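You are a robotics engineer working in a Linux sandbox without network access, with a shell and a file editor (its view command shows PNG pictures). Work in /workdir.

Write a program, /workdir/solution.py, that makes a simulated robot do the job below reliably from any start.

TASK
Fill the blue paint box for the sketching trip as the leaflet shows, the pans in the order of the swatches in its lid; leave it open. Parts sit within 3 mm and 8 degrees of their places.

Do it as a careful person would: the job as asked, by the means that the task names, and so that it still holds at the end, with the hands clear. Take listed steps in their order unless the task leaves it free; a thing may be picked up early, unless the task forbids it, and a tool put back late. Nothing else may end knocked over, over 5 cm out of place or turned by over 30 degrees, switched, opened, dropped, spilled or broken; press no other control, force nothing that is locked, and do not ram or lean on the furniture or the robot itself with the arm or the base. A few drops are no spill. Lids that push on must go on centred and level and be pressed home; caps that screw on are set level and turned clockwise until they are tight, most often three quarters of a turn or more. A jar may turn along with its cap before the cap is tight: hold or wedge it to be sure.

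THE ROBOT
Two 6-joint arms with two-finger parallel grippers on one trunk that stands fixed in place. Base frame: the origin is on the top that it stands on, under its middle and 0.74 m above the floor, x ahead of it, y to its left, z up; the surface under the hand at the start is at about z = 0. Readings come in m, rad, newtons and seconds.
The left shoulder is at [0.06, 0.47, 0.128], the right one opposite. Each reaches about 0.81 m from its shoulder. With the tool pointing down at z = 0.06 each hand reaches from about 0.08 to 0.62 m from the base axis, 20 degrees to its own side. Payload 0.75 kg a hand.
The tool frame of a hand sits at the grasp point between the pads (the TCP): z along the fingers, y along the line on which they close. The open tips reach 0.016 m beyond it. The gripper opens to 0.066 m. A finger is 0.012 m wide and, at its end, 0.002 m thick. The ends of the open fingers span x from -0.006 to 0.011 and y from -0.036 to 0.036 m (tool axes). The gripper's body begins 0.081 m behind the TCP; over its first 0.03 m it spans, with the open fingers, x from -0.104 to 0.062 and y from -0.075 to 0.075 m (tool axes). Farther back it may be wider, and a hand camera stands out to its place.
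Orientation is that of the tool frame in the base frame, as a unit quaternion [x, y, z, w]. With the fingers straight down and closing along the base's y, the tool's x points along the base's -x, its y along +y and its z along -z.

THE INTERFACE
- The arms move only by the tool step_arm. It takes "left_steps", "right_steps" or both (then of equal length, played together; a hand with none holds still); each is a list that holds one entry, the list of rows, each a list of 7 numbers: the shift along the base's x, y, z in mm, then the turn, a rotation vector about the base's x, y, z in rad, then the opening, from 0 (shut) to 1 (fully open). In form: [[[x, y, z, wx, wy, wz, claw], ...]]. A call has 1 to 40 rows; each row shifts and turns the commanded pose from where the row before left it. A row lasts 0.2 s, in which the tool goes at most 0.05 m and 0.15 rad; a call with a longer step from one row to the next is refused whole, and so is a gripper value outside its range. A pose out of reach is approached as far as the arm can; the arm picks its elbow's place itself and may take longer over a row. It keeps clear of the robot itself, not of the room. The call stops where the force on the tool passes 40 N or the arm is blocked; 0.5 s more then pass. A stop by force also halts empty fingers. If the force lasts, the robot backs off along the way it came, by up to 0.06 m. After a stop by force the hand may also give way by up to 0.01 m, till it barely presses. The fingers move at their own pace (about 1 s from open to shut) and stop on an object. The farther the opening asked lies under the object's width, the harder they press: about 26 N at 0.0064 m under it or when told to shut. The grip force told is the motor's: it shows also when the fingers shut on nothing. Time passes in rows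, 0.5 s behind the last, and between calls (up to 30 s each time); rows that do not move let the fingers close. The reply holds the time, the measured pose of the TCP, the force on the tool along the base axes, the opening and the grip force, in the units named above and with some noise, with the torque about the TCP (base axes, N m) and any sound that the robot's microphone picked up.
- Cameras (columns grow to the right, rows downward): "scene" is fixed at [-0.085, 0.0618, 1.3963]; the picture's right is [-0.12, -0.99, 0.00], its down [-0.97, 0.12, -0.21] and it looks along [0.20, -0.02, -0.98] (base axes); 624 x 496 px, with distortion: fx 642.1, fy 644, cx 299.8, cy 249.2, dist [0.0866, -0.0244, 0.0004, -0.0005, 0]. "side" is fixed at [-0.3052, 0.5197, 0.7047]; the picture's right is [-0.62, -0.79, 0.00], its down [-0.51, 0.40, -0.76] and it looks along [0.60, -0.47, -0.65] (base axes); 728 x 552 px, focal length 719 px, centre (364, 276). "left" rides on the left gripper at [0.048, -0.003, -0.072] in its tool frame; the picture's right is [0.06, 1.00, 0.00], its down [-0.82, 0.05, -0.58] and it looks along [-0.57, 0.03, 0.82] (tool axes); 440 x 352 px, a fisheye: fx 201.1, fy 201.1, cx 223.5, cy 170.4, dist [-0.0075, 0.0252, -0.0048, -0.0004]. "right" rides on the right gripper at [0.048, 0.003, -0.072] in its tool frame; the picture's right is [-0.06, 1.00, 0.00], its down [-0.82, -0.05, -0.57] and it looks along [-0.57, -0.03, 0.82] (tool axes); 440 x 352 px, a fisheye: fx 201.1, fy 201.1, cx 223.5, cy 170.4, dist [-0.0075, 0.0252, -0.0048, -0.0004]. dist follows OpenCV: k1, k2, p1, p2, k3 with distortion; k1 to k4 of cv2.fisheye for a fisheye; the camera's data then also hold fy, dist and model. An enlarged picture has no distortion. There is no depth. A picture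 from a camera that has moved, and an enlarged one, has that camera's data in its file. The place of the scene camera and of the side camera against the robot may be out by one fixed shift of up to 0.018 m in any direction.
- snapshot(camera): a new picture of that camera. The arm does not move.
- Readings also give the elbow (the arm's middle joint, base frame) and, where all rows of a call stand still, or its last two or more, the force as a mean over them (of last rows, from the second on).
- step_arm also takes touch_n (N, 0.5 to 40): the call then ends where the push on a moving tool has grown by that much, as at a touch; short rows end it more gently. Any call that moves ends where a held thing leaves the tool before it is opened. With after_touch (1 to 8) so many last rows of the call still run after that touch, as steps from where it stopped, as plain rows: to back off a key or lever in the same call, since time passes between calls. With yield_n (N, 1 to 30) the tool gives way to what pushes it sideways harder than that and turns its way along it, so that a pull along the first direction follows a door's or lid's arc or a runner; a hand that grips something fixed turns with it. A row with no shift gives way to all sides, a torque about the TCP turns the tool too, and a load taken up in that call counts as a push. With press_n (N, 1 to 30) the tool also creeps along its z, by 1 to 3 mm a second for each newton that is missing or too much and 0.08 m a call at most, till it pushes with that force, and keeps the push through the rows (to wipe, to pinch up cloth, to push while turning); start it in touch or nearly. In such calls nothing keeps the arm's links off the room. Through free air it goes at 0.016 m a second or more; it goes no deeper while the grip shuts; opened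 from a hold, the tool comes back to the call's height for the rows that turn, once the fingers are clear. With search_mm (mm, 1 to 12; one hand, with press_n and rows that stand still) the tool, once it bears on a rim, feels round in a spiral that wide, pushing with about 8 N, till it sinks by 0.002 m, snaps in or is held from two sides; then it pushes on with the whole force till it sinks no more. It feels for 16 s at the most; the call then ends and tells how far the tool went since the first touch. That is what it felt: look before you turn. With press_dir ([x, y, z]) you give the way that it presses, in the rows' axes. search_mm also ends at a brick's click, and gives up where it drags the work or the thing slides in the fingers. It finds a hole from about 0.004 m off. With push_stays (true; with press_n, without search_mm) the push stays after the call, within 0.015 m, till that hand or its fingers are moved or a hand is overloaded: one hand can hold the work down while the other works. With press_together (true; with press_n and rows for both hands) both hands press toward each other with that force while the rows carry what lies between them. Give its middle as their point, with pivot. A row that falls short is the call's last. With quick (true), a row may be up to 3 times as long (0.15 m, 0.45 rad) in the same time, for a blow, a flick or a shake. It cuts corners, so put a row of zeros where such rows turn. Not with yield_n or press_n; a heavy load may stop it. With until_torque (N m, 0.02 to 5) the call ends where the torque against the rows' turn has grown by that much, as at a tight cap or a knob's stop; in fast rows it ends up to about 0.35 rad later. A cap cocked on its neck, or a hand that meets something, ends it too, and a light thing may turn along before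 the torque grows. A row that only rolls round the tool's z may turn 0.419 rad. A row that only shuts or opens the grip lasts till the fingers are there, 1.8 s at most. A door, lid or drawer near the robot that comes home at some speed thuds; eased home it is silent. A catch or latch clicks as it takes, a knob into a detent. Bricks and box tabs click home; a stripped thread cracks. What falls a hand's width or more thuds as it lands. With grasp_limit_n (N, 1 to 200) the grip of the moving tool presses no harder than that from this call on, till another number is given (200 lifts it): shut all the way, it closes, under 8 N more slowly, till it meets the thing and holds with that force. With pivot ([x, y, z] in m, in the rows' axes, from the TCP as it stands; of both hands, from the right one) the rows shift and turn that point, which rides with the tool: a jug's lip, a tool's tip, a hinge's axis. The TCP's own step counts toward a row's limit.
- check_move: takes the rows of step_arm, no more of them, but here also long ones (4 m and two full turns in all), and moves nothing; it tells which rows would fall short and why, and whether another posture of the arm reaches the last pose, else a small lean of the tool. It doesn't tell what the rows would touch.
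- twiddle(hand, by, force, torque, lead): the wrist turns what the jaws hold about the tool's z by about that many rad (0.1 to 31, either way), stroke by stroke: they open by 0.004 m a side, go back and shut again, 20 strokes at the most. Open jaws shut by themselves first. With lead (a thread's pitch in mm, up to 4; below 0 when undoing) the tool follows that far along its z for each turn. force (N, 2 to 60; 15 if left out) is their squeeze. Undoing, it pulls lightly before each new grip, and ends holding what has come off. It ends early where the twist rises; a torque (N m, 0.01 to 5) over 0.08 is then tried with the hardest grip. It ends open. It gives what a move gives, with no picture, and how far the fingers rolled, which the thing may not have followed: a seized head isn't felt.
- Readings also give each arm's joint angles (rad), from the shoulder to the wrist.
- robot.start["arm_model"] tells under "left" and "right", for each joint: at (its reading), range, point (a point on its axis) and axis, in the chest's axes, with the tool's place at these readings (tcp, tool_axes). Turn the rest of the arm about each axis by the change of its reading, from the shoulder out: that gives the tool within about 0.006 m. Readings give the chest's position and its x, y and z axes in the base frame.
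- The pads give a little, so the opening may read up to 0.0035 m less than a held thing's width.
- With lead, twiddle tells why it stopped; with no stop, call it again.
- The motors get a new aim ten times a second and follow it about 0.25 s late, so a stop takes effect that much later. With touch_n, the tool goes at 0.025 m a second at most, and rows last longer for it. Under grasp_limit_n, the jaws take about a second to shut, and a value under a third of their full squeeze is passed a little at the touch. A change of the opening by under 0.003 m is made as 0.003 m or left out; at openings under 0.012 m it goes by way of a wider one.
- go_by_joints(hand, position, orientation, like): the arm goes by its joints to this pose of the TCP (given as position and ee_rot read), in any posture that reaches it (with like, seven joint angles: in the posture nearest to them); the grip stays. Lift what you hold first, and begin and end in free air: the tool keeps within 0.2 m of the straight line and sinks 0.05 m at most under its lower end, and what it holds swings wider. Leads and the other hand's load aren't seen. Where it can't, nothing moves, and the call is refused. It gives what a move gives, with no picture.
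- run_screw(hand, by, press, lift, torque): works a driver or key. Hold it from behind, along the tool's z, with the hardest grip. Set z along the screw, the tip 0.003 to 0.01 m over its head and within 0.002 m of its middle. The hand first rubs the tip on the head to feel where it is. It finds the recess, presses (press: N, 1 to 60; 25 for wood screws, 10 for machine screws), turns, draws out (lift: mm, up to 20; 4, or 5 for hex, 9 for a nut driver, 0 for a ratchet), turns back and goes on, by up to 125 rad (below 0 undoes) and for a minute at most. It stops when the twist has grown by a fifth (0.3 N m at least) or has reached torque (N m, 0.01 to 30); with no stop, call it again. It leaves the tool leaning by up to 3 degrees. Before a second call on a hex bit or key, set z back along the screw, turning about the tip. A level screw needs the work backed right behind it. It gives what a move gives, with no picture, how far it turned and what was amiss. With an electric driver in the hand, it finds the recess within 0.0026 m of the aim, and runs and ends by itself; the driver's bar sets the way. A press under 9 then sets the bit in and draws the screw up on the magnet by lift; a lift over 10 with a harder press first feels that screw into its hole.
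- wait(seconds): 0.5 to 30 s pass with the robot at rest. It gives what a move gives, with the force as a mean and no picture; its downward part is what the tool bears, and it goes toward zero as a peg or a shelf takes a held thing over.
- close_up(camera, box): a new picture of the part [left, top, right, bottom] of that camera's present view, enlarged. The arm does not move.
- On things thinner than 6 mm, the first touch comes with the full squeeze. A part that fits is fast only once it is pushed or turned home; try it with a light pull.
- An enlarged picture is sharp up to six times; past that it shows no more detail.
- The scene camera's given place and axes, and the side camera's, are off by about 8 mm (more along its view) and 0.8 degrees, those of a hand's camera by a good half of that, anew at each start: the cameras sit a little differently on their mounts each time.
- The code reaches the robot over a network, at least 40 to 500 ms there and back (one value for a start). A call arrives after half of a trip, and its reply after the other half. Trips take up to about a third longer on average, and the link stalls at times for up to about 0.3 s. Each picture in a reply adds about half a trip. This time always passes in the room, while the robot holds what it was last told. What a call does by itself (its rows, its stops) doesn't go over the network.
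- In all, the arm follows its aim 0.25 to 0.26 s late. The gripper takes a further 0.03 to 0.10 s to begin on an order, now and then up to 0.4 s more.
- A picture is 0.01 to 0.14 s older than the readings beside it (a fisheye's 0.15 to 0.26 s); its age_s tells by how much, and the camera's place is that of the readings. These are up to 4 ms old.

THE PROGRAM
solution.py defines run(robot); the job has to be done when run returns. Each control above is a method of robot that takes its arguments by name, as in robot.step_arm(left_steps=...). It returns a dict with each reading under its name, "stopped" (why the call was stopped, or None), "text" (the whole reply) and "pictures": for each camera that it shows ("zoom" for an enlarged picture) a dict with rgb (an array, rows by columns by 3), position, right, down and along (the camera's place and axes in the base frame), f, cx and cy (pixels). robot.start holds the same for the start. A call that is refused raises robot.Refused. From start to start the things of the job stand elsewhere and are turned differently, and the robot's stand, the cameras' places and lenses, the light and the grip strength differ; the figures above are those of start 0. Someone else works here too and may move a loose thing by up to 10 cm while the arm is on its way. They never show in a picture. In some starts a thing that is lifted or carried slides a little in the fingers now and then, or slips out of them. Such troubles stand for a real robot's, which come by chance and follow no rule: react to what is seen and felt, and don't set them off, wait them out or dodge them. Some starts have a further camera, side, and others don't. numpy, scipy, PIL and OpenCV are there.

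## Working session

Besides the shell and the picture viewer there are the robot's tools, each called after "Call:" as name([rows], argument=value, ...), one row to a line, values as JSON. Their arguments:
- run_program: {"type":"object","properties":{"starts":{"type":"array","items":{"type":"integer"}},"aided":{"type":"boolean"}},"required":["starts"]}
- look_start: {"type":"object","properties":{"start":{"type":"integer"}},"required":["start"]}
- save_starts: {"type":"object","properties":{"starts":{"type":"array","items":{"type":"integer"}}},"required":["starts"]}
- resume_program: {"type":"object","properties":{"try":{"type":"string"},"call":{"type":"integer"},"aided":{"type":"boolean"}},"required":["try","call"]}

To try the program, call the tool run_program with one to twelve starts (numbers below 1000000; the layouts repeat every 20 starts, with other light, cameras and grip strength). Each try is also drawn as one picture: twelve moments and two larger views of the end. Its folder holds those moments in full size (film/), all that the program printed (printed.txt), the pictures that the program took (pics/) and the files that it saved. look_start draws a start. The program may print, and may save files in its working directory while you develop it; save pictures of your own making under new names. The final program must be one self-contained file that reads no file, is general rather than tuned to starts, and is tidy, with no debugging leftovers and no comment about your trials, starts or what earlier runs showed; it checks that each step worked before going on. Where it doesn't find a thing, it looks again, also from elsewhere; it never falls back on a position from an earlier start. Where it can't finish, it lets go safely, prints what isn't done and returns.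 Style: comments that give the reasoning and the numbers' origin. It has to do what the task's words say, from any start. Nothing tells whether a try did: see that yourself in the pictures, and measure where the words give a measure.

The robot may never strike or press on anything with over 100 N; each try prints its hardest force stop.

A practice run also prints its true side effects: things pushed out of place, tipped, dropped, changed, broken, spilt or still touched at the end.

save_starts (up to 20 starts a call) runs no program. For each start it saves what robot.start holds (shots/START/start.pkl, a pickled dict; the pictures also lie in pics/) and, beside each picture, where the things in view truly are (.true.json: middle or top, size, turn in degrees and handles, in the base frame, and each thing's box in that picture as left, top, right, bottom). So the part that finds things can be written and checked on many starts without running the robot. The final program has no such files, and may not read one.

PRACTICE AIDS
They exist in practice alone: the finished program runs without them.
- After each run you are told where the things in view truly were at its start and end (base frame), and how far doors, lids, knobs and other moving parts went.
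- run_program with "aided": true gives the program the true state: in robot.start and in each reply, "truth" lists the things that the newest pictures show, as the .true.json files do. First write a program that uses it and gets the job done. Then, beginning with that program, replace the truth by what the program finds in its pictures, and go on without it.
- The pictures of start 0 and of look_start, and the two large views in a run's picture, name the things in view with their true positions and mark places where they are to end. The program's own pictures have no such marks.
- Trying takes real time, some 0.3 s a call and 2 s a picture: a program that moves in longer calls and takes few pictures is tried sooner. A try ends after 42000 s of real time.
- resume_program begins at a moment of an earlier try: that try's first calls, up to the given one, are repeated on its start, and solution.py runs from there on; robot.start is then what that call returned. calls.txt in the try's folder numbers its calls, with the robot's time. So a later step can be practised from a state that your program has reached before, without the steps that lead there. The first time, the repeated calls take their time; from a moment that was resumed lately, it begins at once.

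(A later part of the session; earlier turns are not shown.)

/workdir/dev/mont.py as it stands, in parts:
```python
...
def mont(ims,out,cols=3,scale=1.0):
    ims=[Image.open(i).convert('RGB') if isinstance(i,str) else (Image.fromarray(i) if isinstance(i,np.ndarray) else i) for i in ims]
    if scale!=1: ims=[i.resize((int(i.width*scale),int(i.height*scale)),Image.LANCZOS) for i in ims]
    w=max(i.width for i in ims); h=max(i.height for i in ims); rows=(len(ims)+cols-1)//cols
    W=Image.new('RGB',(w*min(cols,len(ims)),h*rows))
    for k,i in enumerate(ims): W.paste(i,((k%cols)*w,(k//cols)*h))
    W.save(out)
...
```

```bash
cd /workdir && cat dev/base.py dev/kin.py dev/geo.py dev/boxfit0.py dev/a3.py dev/mont.py dev/plot.py; cat solution.py
```

```text
import numpy as np, pickle, cv2
from scipy.spatial.transform import Rotation as Rot
DOWN=np.diag([-1.,1.,-1.])
def Rz(a): return Rot.from_rotvec([0,0,a]).as_matrix()
def tool(yaw,lean=0): return Rz(yaw)@DOWN@Rot.from_rotvec([0,lean,0]).as_matrix()
class Dev:
    def __init__(s,robot):
        s.r=robot; s.last=robot.start; s.log=[]; s.cmd={h:s.pose(h) for h in('left','right')}; s.grip={'left':1.,'right':1.}
    def pose(s,h): return np.array(s.last[h+'_position'],float), Rot.from_quat(s.last[h+'_ee_rot']).as_matrix()
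    def rows(s,h,p,R,grip=None,step=0.04,turn=0.13,hold=0):
        p0,R0=s.cmd[h]; g=s.grip[h] if grip is None else grip
        d=np.array(p)-p0; w=Rot.from_matrix(R@R0.T).as_rotvec()
        n=max(1,int(np.ceil(max(np.linalg.norm(d)/step,np.linalg.norm(w)/turn))))
        return [[*(d/n*1000).tolist(),*(w/n).tolist(),g]]*n+[[0,0,0,0,0,0,g]]*hold
    def go(s,h,p,R,grip=None,step=0.04,turn=0.13,hold=0,**k):
        rows=s.rows(h,p,R,grip,step,turn,hold)
        for i in range(0,len(rows),40):
            s.last=s.r.step_arm(**{h+'_steps':[rows[i:i+40]]},**k)
        s.cmd[h]=(np.array(p,float),R); s.grip[h]=rows[0][6]
        return s.last
    def err(s,h):
        p,R=s.pose(h); return np.round((p-s.cmd[h][0])*1000,1),np.round(np.degrees(Rot.from_matrix(R@s.cmd[h][1].T).as_rotvec()),2)
    def shot(s,cam,box=None,tag=''):
        r=s.r.snapshot(camera=cam) if box is None else s.r.close_up(camera=cam,box=box)
        pic=r['pictures'][cam if box is None else 'zoom']
        s.log.append(dict(tag=tag,cam=cam,box=box,pic=pic,read={k:v for k,v in s.last.items() if k not in('pictures','text')},truth=r.get('truth'),keys=list(r)))
        return pic
    def save(s): pickle.dump(dict(log=s.log,start=s.r.start),open('log.pkl','wb'))
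import numpy as np
from scipy.spatial.transform import Rotation as Rot
def Rz(a): c,s=np.cos(a),np.sin(a); return np.array([[c,-s,0],[s,c,0],[0,0,1.]])
def Ry(a): c,s=np.cos(a),np.sin(a); return np.array([[c,0,s],[0,1.,0],[-s,0,c]])
SG={'left':-1,'right':1}
def SH(h): return np.array([0.06,-0.47*SG[h],0.128])
L1=np.hypot(.3,.06); A1=np.arctan2(.06,.3); L2=.3; L3=.1997
def fk(h,q):
    s=SG[h]; A=Rz(s*q[0]); F=A@Ry(q[1]+q[2]); R=F@Rz(s*q[3])@Ry(q[4])@Rz(s*q[5])
    return SH(h)+A@Ry(q[1])@[.06,0,.3]+F[:,2]*L2+R[:,2]*L3,R
def ik(h,p,R):
    s=SG[h]; w=p-R[:,2]*L3-SH(h); az=np.arctan2(w[1],w[0]); r=np.hypot(w[0],w[1]); d=np.hypot(r,w[2])
    c=(d*d-L1*L1-L2*L2)/(2*L1*L2)
    if abs(c)>1: return None
    b=np.arccos(c); up=np.arctan2(r,w[2])-np.arctan2(L2*np.sin(b),L1+L2*np.cos(b))
    M=(Rz(az)@Ry(up+b)).T@R
    return np.array([s*az,up-A1,b+A1,s*np.arctan2(M[1,2],M[0,2]),np.arccos(np.clip(M[2,2],-1,1)),s*np.arctan2(M[2,1],-M[2,0])])
def q6(r,h): return np.array(r[h+'_joint angles'])[[0,1,3,4,5,6]]
import numpy as np, cv2, pickle
from scipy.spatial.transform import Rotation as Rot
def camRt(p):
    R=np.array([p['right'],p['down'],p['along']],float).T
    U,_,V=np.linalg.svd(R); return U@V, np.array(p['position'],float)
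def lens(p,X):
    X=np.asarray(X,float); z=X[...,2]
    m=p.get('model'); fx=p['f']; fy=p.get('fy',fx)
    if m=='fisheye':
        r=np.hypot(X[...,0],X[...,1])+1e-12; th=np.arctan2(r,z); k=p['dist']
        td=th*(1+k[0]*th**2+k[1]*th**4+k[2]*th**6+k[3]*th**8); x=X[...,0]/r*td; y=X[...,1]/r*td
    else:
        x=X[...,0]/z; y=X[...,1]/z
        if m=='radial':
            k=p['dist']; r2=x*x+y*y; g=1+k[0]*r2+k[1]*r2*r2+k[4]*r2**3
            x,y=x*g+2*k[2]*x*y+k[3]*(r2+2*x*x), y*g+k[2]*(r2+2*y*y)+2*k[3]*x*y
    return np.stack([fx*x+p['cx'],fy*y+p['cy']],-1)
def proj(p,R,t,P): return lens(p,(np.asarray(P)-t)@R)
def Rz(a): return Rot.from_rotvec([0,0,a]).as_matrix()
def ortho(p,R,t,c,yaw,w,h,z,res):
    u=(np.arange(int(w/res))+.5)*res-w/2; v=h/2-(np.arange(int(h/res))+.5)*res
    U,V=np.meshgrid(u,v); P=np.stack([U,V,U*0],-1)@Rz(yaw).T+[c[0],c[1],z]
    uv=proj(p,R,t,P).astype(np.float32)
    return cv2.remap(p['rgb'],uv[...,0],uv[...,1],cv2.INTER_CUBIC)
from geo import *
from scipy.optimize import least_squares
from scipy.ndimage import map_coordinates
# geometry parameters, mm
G0=dict(pu=-90.,pp=24.,pv0=50.0,pv1=2.,pw=20.06,pl=31.06,cu=80.,cv0=48.,cv1=4.,cd=37.26,bu=54.,bv=-48.,bw=23.4,bl=41.4,eu=89.,ev=-48.,ew=19.4,el=37.4,
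 gu=-37.,gv0=-34.,gv1=-58.,gl=132.3,gw=11.6,iu0=-107.,iu1=107.,iv0=-72.,iv1=72.)
def rect(cu,cv,w,l,n=None,sp=3.,sg=1,W=None,L=None):
    P=[];N=[]
    for (nx,ny,half,ln,l0) in((1,0,w/2,l,L or l),(-1,0,w/2,l,L or l),(0,1,l/2,w,W or w),(0,-1,l/2,w,W or w)):
        k=max(2,int(l0/sp)); s=np.linspace(-ln/2+1.5,ln/2-1.5,k)
        P.append(np.c_[cu+nx*half+s*abs(ny),cv+ny*half+s*abs(nx),0*s]); N.append(np.tile([sg*nx,sg*ny,0],(k,1)))
    return np.vstack(P),np.vstack(N)
def model(g):
    E=[]
    for v in(g['pv0'],g['pv1']):
        for i in range(6): E.append(rect(g['pu']+i*g['pp'],v,g['pw'],g['pl'],W=20,L=31))
    a=np.linspace(0,2*np.pi,36,endpoint=False); n=np.c_[np.cos(a),np.sin(a),0*a]
    for v in(g['cv0'],g['cv1']): E.append((n*g['cd']/2+[g['cu'],v,0],n))
    E.append(rect(g['bu'],g['bv'],g['bw'],g['bl'],W=23,L=41)); E.append(rect(g['eu'],g['ev'],g['ew'],g['el'],W=19,L=37))
    for v in(g['gv0'],g['gv1']): E.append(rect(g['gu'],v,g['gl'],g['gw'],W=132,L=11))
    E.append(rect((g['iu0']+g['iu1'])/2,(g['iv0']+g['iv1'])/2,g['iu1']-g['iu0'],g['iv1']-g['iv0'],sg=-1,W=215,L=145))
    return np.vstack([e[0] for e in E])/1000,np.vstack([e[1] for e in E]).astype(float),np.concatenate([np.full(len(e[0]),i) for i,e in enumerate(E)])
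def prep(p):
    return cv2.GaussianBlur(p['rgb'].astype(np.float32).min(2),(0,0),0.7)
def search(p,I,R,t,P,N,rng,thr=0.012):
    uv=proj(p,R,t,P); T=np.cross(N,[0,0,1]); tv=proj(p,R,t,P+T*5e-4)-uv; tv/=np.linalg.norm(tv,axis=1,keepdims=True)
    n=np.c_[tv[:,1],-tv[:,0]]; n*=np.sign(((proj(p,R,t,P+N*5e-4)-uv)*n).sum(1))[:,None]
    s=np.arange(-rng-2,rng+2.01,0.5)
    prof=0
    for o in(-1.5,0,1.5):
        q=uv[:,None]+n[:,None]*s[None,:,None]+o*tv[:,None]
        prof=prof+map_coordinates(I,[q[...,1],q[...,0]],order=1,cval=np.nan)/3
    d=(prof[:,4:]-prof[:,:-4]); out=prof[:,4:]; ss=s[2:-2]
    sc=np.nan_to_num(d/(out+20))*(np.nan_to_num(out)>90)
    pk=np.zeros_like(sc); pk[:,1:-1]=(d[:,1:-1]>=d[:,:-2])&(d[:,1:-1]>d[:,2:])
    k=np.argmax(np.minimum(sc,0.12)*pk*np.exp(-.5*(ss/rng)**2*2),1); k=np.clip(k,1,len(ss)-2); i=np.arange(len(k))
    a,b,c=d[i,k-1],d[i,k],d[i,k+1]
    off=ss[k]+0.5*np.clip(np.nan_to_num((a-c)/(2*(a-2*b+c)-1e-9)),-.5,.5)
    ok=(sc[i,k]>thr)&(pk[i,k]>0)&(((P-t)@R)[:,2]>0.02)
    return uv+n*off[:,None],n,ok,sc[i,k]
def upd(R,t,x):
    dR=Rot.from_rotvec(x[3:]).as_matrix(); c=t+R[:,2]*0.1
    return dR@R, c+dR@(t-c)+x[:3]
def track(p,I,R,t,P,N,rngs):
    for rng in rngs:
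        q,n,ok,sc=search(p,I,R,t,P,N,rng)
        if ok.sum()<15: return R,t,0,None
        f=lambda x:((proj(p,*upd(R,t,x),P[ok])-q[ok])*n[ok]).sum(1)
        x=np.zeros(6); r0=f(x); J=np.stack([(f(e*1e-5)-r0)/1e-5 for e in np.eye(6)],1)
        for it in range(8):
            r=r0+J@x; w=np.minimum(sc[ok]/0.05,1)/(1+(r/(0.25*rng))**2)**2
            x=-np.linalg.solve((J.T*w)@J+np.diag([1e4]*3+[1e2]*3),(J.T*w)@r0)
        R,t=upd(R,t,x)
    r=r0+J@x
    return R,t,(abs(r)<0.6).sum(),(q,n,ok,r,sc)
from boxfit0 import *
from kin import *
np.set_printoptions(precision=2,suppress=True,linewidth=170)
L=pickle.load(open('../runs/005_start0/log.pkl','rb'))['log']
g,idx,poses=pickle.load(open('a2.pkl','rb'))
poses=[(R,t*0.9954) for R,t in poses]
def grav(q):
    a=np.sin(q[1]+A1)*L1; b=np.sin(q[1]+q[2])*L2; c=np.sin(q[1]+q[2]+q[4])*0.1
    return np.array([0,a*1.0+b*.7+c*.5,b*.7+c*.5,0,c*.5,0])
for mode in(0,1):
  def f(x,show=False):
    Rb=Rz(np.radians(-89)+x[3]*1e-3); tb=np.array([.314,-.035,.016])+x[:3]*1e-3; o=[x[:4]/[.3,.3,.3,5]]
    for i,(R,t) in zip(idx,poses):
        e=L[i]; h=e['cam']; y=x[4:][(h=='right')*15:][:15]*1e-3; q=q6(e['read'],h)
        Rc,tc=camRt(L[i+1]['pic']); p0,R0=fk(h,q); p1,R1=fk(h,q+y[:6]+mode*grav(q)*[0,y[12],y[13],0,y[14],0])
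        Rm=R0.T@Rc; tm=R0.T@(tc-p0); tcp=Rm.T@(-tm)
        Rm=Rm@Rot.from_rotvec(y[9:12]).as_matrix(); tm=tm+y[6:9]
        Rp=R1@Rm; tp=p1+R1@tm
        dt=((Rb@(t+R@tcp)+tb)-(tp+Rp@tcp))*1000; dr=np.degrees(Rot.from_matrix(Rb@R@Rp.T).as_rotvec())
        if show: print(i,h,dt,dr)
        o+=[dt/0.5,dr/0.15]
    o.append(x[4:]/np.tile([60]*6+[4]*3+[8]*3+[100]*3,2))
    return np.concatenate(o)
  s=least_squares(f,np.zeros(34)); f(s.x,True); print(s.cost,s.x[:4]); print(s.x[4:].reshape(2,15))
import sys, numpy as np
from PIL import Image
def mont(ims,out,cols=3,scale=1.0):
    ims=[Image.open(i).convert('RGB') if isinstance(i,str) else (Image.fromarray(i) if isinstance(i,np.ndarray) else i) for i in ims]
    if scale!=1: ims=[i.resize((int(i.width*scale),int(i.height*scale)),Image.LANCZOS) for i in ims]
    w=max(i.width for i in ims); h=max(i.height for i in ims); rows=(len(ims)+cols-1)//cols
    W=Image.new('RGB',(w*min(cols,len(ims)),h*rows))
    for k,i in enumerate(ims): W.paste(i,((k%cols)*w,(k//cols)*h))
    W.save(out)
if __name__=='__main__':
    mont(sys.argv[4:],sys.argv[1],int(sys.argv[2]),float(sys.argv[3]))
import numpy as np, cv2
COL=[(200,0,0),(0,130,0),(0,0,220),(180,120,0),(150,0,150),(0,150,150)]
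def plot(series,title='',w=440,h=380,line=True):
    im=np.full((h,w,3),255,np.uint8); X=np.concatenate([np.asarray(s[0],float) for s in series]); Y=np.concatenate([np.asarray(s[1],float) for s in series])
    x0,x1,y0,y1=np.nanmin(X),np.nanmax(X)+1e-9,np.nanmin(Y),np.nanmax(Y)+1e-9
    f=lambda x,y:(int(45+(x-x0)/(x1-x0)*(w-55)),int(h-25-(y-y0)/(y1-y0)*(h-50)))
    def ticks(a,b):
        s=10**np.floor(np.log10((b-a)/2)); s*=[k for k in(1,2,5,10) if (b-a)/(s*k)<11][0]; return np.arange(np.ceil(a/s)*s,b,s)
    for t in ticks(x0,x1): cv2.line(im,f(t,y0),f(t,y1),(225,)*3); cv2.putText(im,f'{t:.4g}',(f(t,y0)[0]-8,h-8),0,.35,(0,0,0))
    for t in ticks(y0,y1): cv2.line(im,f(x0,t),f(x1,t),(225,)*3); cv2.putText(im,f'{t:.4g}',(2,f(x0,t)[1]+3),0,.35,(0,0,0))
    for k,(xs,ys) in enumerate(series):
        P=[f(x,y) for x,y in zip(xs,ys) if np.isfinite(y)]
        if line: cv2.polylines(im,[np.array(P)],False,COL[k%6],1,cv2.LINE_AA)
        for p in P: cv2.circle(im,p,2,COL[k%6],-1)
    cv2.putText(im,title,(5,14),0,.4,(0,0,0)); return im
import numpy as np, pickle, cv2
from scipy.spatial.transform import Rotation as Rot
DOWN=np.diag([-1.,1.,-1.])
def Rz(a): return Rot.from_rotvec([0,0,a]).as_matrix()
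def tool(yaw,lean=0): return Rz(yaw)@DOWN@Rot.from_rotvec([0,lean,0]).as_matrix()
class Dev:
    def __init__(s,robot):
        s.r=robot; s.last=robot.start; s.log=[]; s.cmd={h:s.pose(h) for h in('left','right')}; s.grip={'left':1.,'right':1.}
    def pose(s,h): return np.array(s.last[h+'_position'],float), Rot.from_quat(s.last[h+'_ee_rot']).as_matrix()
    def rows(s,h,p,R,grip=None,step=0.04,turn=0.13,hold=0):
        p0,R0=s.cmd[h]; g=s.grip[h] if grip is None else grip
        d=np.array(p)-p0; w=Rot.from_matrix(R@R0.T).as_rotvec()
        n=max(1,int(np.ceil(max(np.linalg.norm(d)/step,np.linalg.norm(w)/turn))))
        return [[*(d/n*1000).tolist(),*(w/n).tolist(),g]]*n+[[0,0,0,0,0,0,g]]*hold
    def go(s,h,p,R,grip=None,step=0.04,turn=0.13,hold=0,**k):
        rows=s.rows(h,p,R,grip,step,turn,hold)
        for i in range(0,len(rows),40):
            s.last=s.r.step_arm(**{h+'_steps':[rows[i:i+40]]},**k)
        s.cmd[h]=(np.array(p,float),R); s.grip[h]=rows[0][6]
        return s.last
    def err(s,h):
        p,R=s.pose(h); return np.round((p-s.cmd[h][0])*1000,1),np.round(np.degrees(Rot.from_matrix(R@s.cmd[h][1].T).as_rotvec()),2)
    def shot(s,cam,box=None,tag=''):
        r=s.r.snapshot(camera=cam) if box is None else s.r.close_up(camera=cam,box=box)
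        pic=r['pictures'][cam if box is None else 'zoom']
        s.log.append(dict(tag=tag,cam=cam,box=box,pic=pic,read={k:v for k,v in s.last.items() if k not in('pictures','text')},truth=r.get('truth'),keys=list(r)))
        return pic
    def save(s): pickle.dump(dict(log=s.log,start=s.r.start),open('log.pkl','wb'))
import numpy as np
from scipy.spatial.transform import Rotation as Rot
def Rz(a): c,s=np.cos(a),np.sin(a); return np.array([[c,-s,0],[s,c,0],[0,0,1.]])
def Ry(a): c,s=np.cos(a),np.sin(a); return np.array([[c,0,s],[0,1.,0],[-s,0,c]])
SG={'left':-1,'right':1}
def SH(h): return np.array([0.06,-0.47*SG[h],0.128])
L1=np.hypot(.3,.06); A1=np.arctan2(.06,.3); L2=.3; L3=.1997
def fk(h,q):
    s=SG[h]; A=Rz(s*q[0]); F=A@Ry(q[1]+q[2]); R=F@Rz(s*q[3])@Ry(q[4])@Rz(s*q[5])
    return SH(h)+A@Ry(q[1])@[.06,0,.3]+F[:,2]*L2+R[:,2]*L3,R
def ik(h,p,R):
    s=SG[h]; w=p-R[:,2]*L3-SH(h); az=np.arctan2(w[1],w[0]); r=np.hypot(w[0],w[1]); d=np.hypot(r,w[2])
    c=(d*d-L1*L1-L2*L2)/(2*L1*L2)
    if abs(c)>1: return None
    b=np.arccos(c); up=np.arctan2(r,w[2])-np.arctan2(L2*np.sin(b),L1+L2*np.cos(b))
    M=(Rz(az)@Ry(up+b)).T@R
    return np.array([s*az,up-A1,b+A1,s*np.arctan2(M[1,2],M[0,2]),np.arccos(np.clip(M[2,2],-1,1)),s*np.arctan2(M[2,1],-M[2,0])])
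def q6(r,h): return np.array(r[h+'_joint angles'])[[0,1,3,4,5,6]]
def run(robot):
    d=Dev(robot); M=[]
    box=[t for t in robot.start['truth'] if 'box' in t['name']] if isinstance(robot.start['truth'],list) else [t for t in robot.start['truth']['things'] if 'box' in t['name']]
    c=np.array(box[0]['centre']); c[2]=0
    def go(h,p,R,**k):
        p0,R0=d.cmd[h]; qa=ik(h,p0,R0); qb=ik(h,np.array(p),R)
        if qb is None or qb[2]<0.45: print('skip',h,p); return False
        n=int(max(np.linalg.norm(p-p0)/.04,abs(qb-qa).max()/.08,1))+1; rows=[]
        for s in np.arange(1,n+1)/n:
            p1=d.cmd[h][0]+(np.array(p)-d.cmd[h][0])*s; R1=fk(h,qa+(qb-qa)*s)[1]
            rows.append([*((p1-p0)*1e3).tolist(),*Rot.from_matrix(R1@R0.T).as_rotvec().tolist(),1]); p0,R0=p1,R1
        rows+=[[0,0,0,0,0,0,1]]*2
        for i in range(0,len(rows),40): d.last=robot.step_arm(**{h+'_steps':[rows[i:i+40]]})
        d.cmd[h]=(np.array(p),R); M.append((h,qa,qb,q6(d.last,h),d.last[h+'_position'],d.last['stopped']))
        if d.last['stopped']: print(h,p,d.last['stopped'])
        return True
    park={'left':np.array([.24,.5,.28]),'right':np.array([.24,-.5,.28])}
    for h in park: go(h,park[h],tool(0))
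    p=d.shot('scene',tag='scene')
    Rc=np.array([p['right'],p['down'],p['along']]).T
    def tile(x,y,hx,hy,tag):
        X=(np.array([[x+a*hx,y+b*hy,0] for a in(-1,1) for b in(-1,1)])-p['position'])@Rc
        uv=X[:,:2]/X[:,2:]*p['f']+[p['cx'],p['cy']]; lo=np.maximum(uv.min(0),0); hi=np.minimum(uv.max(0),[624,496])
        if (hi-lo).min()>20: d.shot('scene',[*lo.tolist(),*hi.tolist()],tag=tag)
    tile(c[0]+.075,c[1],.17,.13,'box')
    for x in(.11,.43):
        for y in(-.35,0,.35): tile(x,y,.17,.185,'tile')
    for h in('left','right'):
        s=-SG[h]
        for k,(dx,dy,z,yaw,lean) in enumerate([(.06,.10,.14,0,0),(0,.04,.09,-1.57,-.25),(0,.07,.09,1.57,.2),(.0,.09,.06,-1.57,0),(.02,.10,.12,-.5,.4),(-.10,.16,.12,-.7,-.1),(0,.22,.12,-1.57,-.15),(.10,.20,.12,-2.2,0)]):
            pp=c+[dx,s*dy,z]; pp[0]=max(pp[0],.17)
            if k==0: go(h,pp+[0,0,.08],tool(0))
            if not go(h,pp,tool(s*yaw,lean)): continue
            d.shot(h,tag='v'); d.shot(h,[100,20,340,220],tag='z')
            if k in(3,6): d.shot(h,[140,90,310,210],tag='f')
        go(h,park[h],tool(0))
    pickle.dump(M,open('M.pkl','wb'))
    d.save()
```

```bash
cd /workdir && ls runs/008_start1 runs/008_start1/pics | head -80; python3 - <<'E'
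import pickle,sys
sys.path.insert(0,'dev')
from mont import mont
L=pickle.load(open('runs/008_start1/log.pkl','rb'))
for i,e in enumerate(L['log']): print(i,e['tag'],e['cam'],e['box'] and [round(x) for x in e['box']],e['pic']['rgb'].shape)
print(L['log'][0]['truth'])
print({k:v for k,v in L['log'][0]['pic'].items() if k!='rgb'})
print({k:v for k,v in L['log'][9]['pic'].items() if k!='rgb'})
mont([e['pic']['rgb'] for e in L['log'][:8]],'dev/m.png',3)
E
```

```text
runs/008_start1:
M.pkl
calls.txt
film
film.png
log.pkl
pics
printed.txt
solution.py

runs/008_start1/pics:
000_left.json
000_left.png
000_right.json
000_right.png
000_scene.json
000_scene.png
000_side.json
000_side.png
004_scene.json
004_scene.png
005_zoom.json
005_zoom.png
006_zoom.json
006_zoom.png
007_zoom.json
007_zoom.png
008_zoom.json
008_zoom.png
009_zoom.json
009_zoom.png
010_zoom.json
010_zoom.png
011_zoom.json
011_zoom.png
015_left.json
015_left.png
016_zoom.json
016_zoom.png
019_left.json
019_left.png
020_zoom.json
020_zoom.png
024_left.json
024_left.png
025_zoom.json
025_zoom.png
029_left.json
029_left.png
030_zoom.json
030_zoom.png
031_zoom.json
031_zoom.png
034_left.json
034_left.png
035_zoom.json
035_zoom.png
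037_left.json
037_left.png
038_zoom.json
038_zoom.png
041_left.json
041_left.png
042_zoom.json
042_zoom.png
043_zoom.json
043_zoom.png
045_left.json
045_left.png
046_zoom.json
046_zoom.png
052_right.json
052_right.png
053_zoom.json
053_zoom.png
056_right.json
056_right.png
057_zoom.json
057_zoom.png
061_right.json
0 scene scene None (496, 624, 3)
1 box scene [248, 128, 394, 294] (497, 624, 3)
2 tile scene [406, 200, 624, 387] (497, 624, 3)
3 tile scene [237, 220, 449, 411] (497, 624, 3)
4 tile scene [65, 241, 266, 437] (497, 624, 3)
5 tile scene [380, 68, 583, 230] (497, 624, 3)
6 tile scene [223, 86, 417, 252] (497, 624, 3)
7 tile scene [62, 104, 248, 273] (497, 624, 3)
8 v left None (352, 440, 3)
9 z left [100, 20, 340, 220] (440, 440, 3)
10 v left None (352, 440, 3)
11 z left [100, 20, 340, 220] (440, 440, 3)
12 v left None (352, 440, 3)
13 z left [100, 20, 340, 220] (440, 440, 3)
14 v left None (352, 440, 3)
15 z left [100, 20, 340, 220] (440, 440, 3)
16 f left [140, 90, 310, 210] (440, 440, 3)
17 v left None (352, 440, 3)
18 z left [100, 20, 340, 220] (440, 440, 3)
19 v left None (352, 440, 3)
20 z left [100, 20, 340, 220] (440, 440, 3)
21 v left None (352, 440, 3)
22 z left [100, 20, 340, 220] (440, 440, 3)
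23 f left [140, 90, 310, 210] (440, 440, 3)
24 v left None (352, 440, 3)
25 z left [100, 20, 340, 220] (440, 440, 3)
26 v right None (352, 440, 3)
27 z right [100, 20, 340, 220] (440, 440, 3)
28 v right None (352, 440, 3)
29 z right [100, 20, 340, 220] (440, 440, 3)
30 v right None (352, 440, 3)
31 z right [100, 20, 340, 220] (440, 440, 3)
32 v right None (352, 440, 3)
33 z right [100, 20, 340, 220] (440, 440, 3)
34 f right [140, 90, 310, 210] (440, 440, 3)
35 v right None (352, 440, 3)
36 z right [100, 20, 340, 220] (440, 440, 3)
37 v right None (352, 440, 3)
38 z right [100, 20, 340, 220] (440, 440, 3)
39 v right None (352, 440, 3)
40 z right [100, 20, 340, 220] (440, 440, 3)
41 f right [140, 90, 310, 210] (440, 440, 3)
42 v right None (352, 440, 3)
43 z right [100, 20, 340, 220] (440, 440, 3)
[{'name': 'blue paint box', 'centre': [0.26, 0.01, 0.008], 'size': [0.22, 0.15, 0.016], 'yaw': -90.0, 'tilt': 0, 'foot_top_z': [0.0, 0.017]}, {'name': 'large yellow paint pan', 'centre': [0.327, 0.333, 0.006], 'size': [0.019, 0.03, 0.012], 'yaw': -136.0, 'tilt': 0, 'foot_top_z': [0.0, 0.012]}, {'name': 'large orange paint pan', 'centre': [0.25, 0.341, 0.006], 'size': [0.019, 0.03, 0.012], 'yaw': 18.0, 'tilt': 0, 'foot_top_z': [0.0, 0.012]}, {'name': 'large red paint pan', 'centre': [0.229, 0.405, 0.006], 'size': [0.019, 0.03, 0.012], 'yaw': 113.0, 'tilt': 0, 'foot_top_z': [0.0, 0.012]}, {'name': 'large pink paint pan', 'centre': [0.318, 0.193, 0.006], 'size': [0.019, 0.03, 0.012], 'yaw': -74.0, 'tilt': 0, 'foot_top_z': [0.0, 0.012]}, {'name': 'large purple paint pan', 'centre': [0.107, 0.153, 0.006], 'size': [0.019, 0.03, 0.012], 'yaw': 1.0, 'tilt': 0, 'foot_top_z': [0.0, 0.012]}, {'name': 'large blue paint pan', 'centre': [0.176, 0.376, 0.006], 'size': [0.019, 0.03, 0.012], 'yaw':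 -157.0, 'tilt': 0, 'foot_top_z': [0.0, 0.012]}, {'name': 'large teal paint pan', 'centre': [0.273, 0.259, 0.006], 'size': [0.019, 0.03, 0.012], 'yaw': 37.0, 'tilt': 0, 'foot_top_z': [0.0, 0.012]}, {'name': 'large green paint pan', 'centre': [0.124, 0.054, 0.006], 'size': [0.019, 0.03, 0.012], 'yaw': 149.0, 'tilt': 0, 'foot_top_z': [0.0, 0.012]}, {'name': 'large beige paint pan', 'centre': [0.409, 0.16, 0.006], 'size': [0.019, 0.03, 0.012], 'yaw': -15.0, 'tilt': 0, 'foot_top_z': [0.0, 0.012]}, {'name': 'large brown paint pan', 'centre': [0.434, 0.223, 0.006], 'size': [0.019, 0.03, 0.012], 'yaw': -83.0, 'tilt': 0, 'foot_top_z': [0.0, 0.012]}, {'name': 'large grey paint pan', 'centre': [0.451, 0.303, 0.006], 'size': [0.019, 0.03, 0.012], 'yaw': -38.0, 'tilt': 0, 'foot_top_z': [0.0, 0.012]}, {'name': 'large black paint pan', 'centre': [0.171, 0.17, 0.006], 'size': [0.019, 0.03, 0.012], 'yaw': 59.0, 'tilt': 0, 'foot_top_z': [0.0, 0.012]}, {'name': 'little water cup', 'centre': [0.254, -0.298, 0.011], 'size': [0.036, 0.036, 0.022], 'yaw': 44.0, 'tilt': 0, 'foot_top_z': [0.0, 0.022]}, {'name': 'little water cup', 'centre': [0.339, -0.258, 0.011], 'size': [0.036, 0.036, 0.022], 'yaw': -120.0, 'tilt': 0, 'foot_top_z': [0.0, 0.022]}, {'name': 'blotting block', 'centre': [0.043, -0.227, 0.01], 'size': [0.022, 0.04, 0.02], 'yaw': -108.0, 'tilt': 0, 'foot_top_z': [0.0, 0.02]}]
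{'position': array([-0.1822,  0.1175,  1.3083]), 'right': array([-0.1308, -0.9914,  0.    ]), 'down': array([-0.9408,  0.1241, -0.3154]), 'along': array([ 0.3126, -0.0413, -0.949 ]), 'f': 676.9, 'cx': 299.8, 'cy': 249.2, 'fy': 678.9, 'dist': array([ 0.0866, -0.0244,  0.0004, -0.0005,  0.    ]), 'model': 'radial', 'age_s': 0.089}
{'position': array([0.2709, 0.1069, 0.2138]), 'right': array([-0.0582,  0.9983, -0.0045]), 'down': array([0.8125, 0.05  , 0.5809]), 'along': array([ 0.5801,  0.0302, -0.814 ]), 'f': 253.5, 'cx': 228.5, 'cy': 322.4, 'age_s': 0.255}
```

View /workdir/dev/m.png

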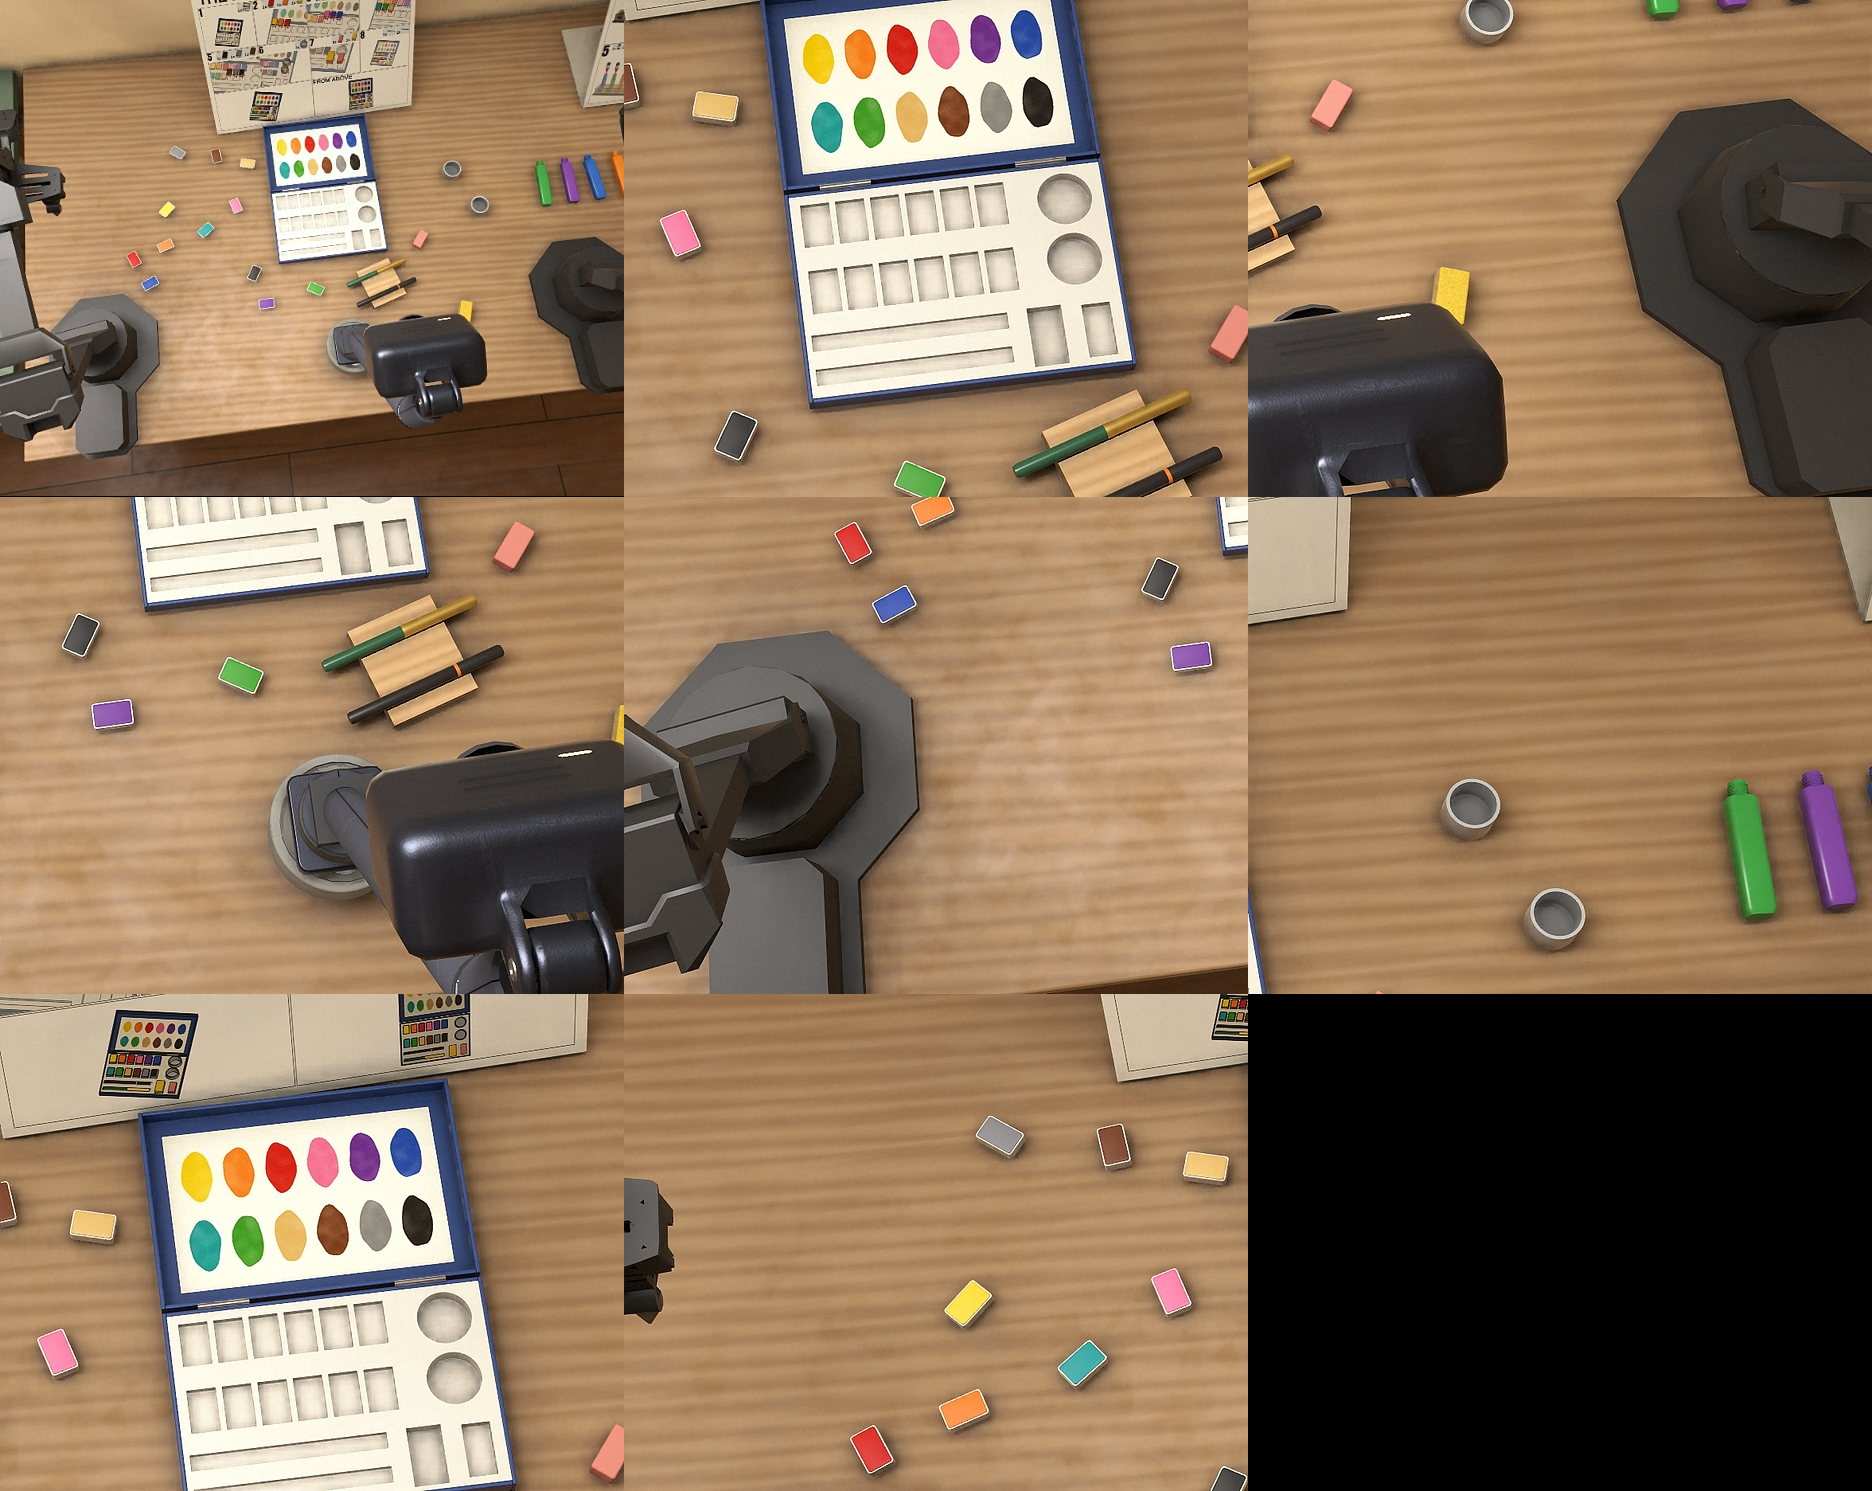

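```bash
cd /workdir && python3 - <<'E'
import pickle,sys
sys.path.insert(0,'dev')
from mont import mont
L=pickle.load(open('runs/008_start1/log.pkl','rb'))['log']
mont([L[i]['pic']['rgb'] for i in (8,9,10,11,14,15,16,23,21,22,28,29)],'dev/m.png',4)
E
```

```text
(no output)
```

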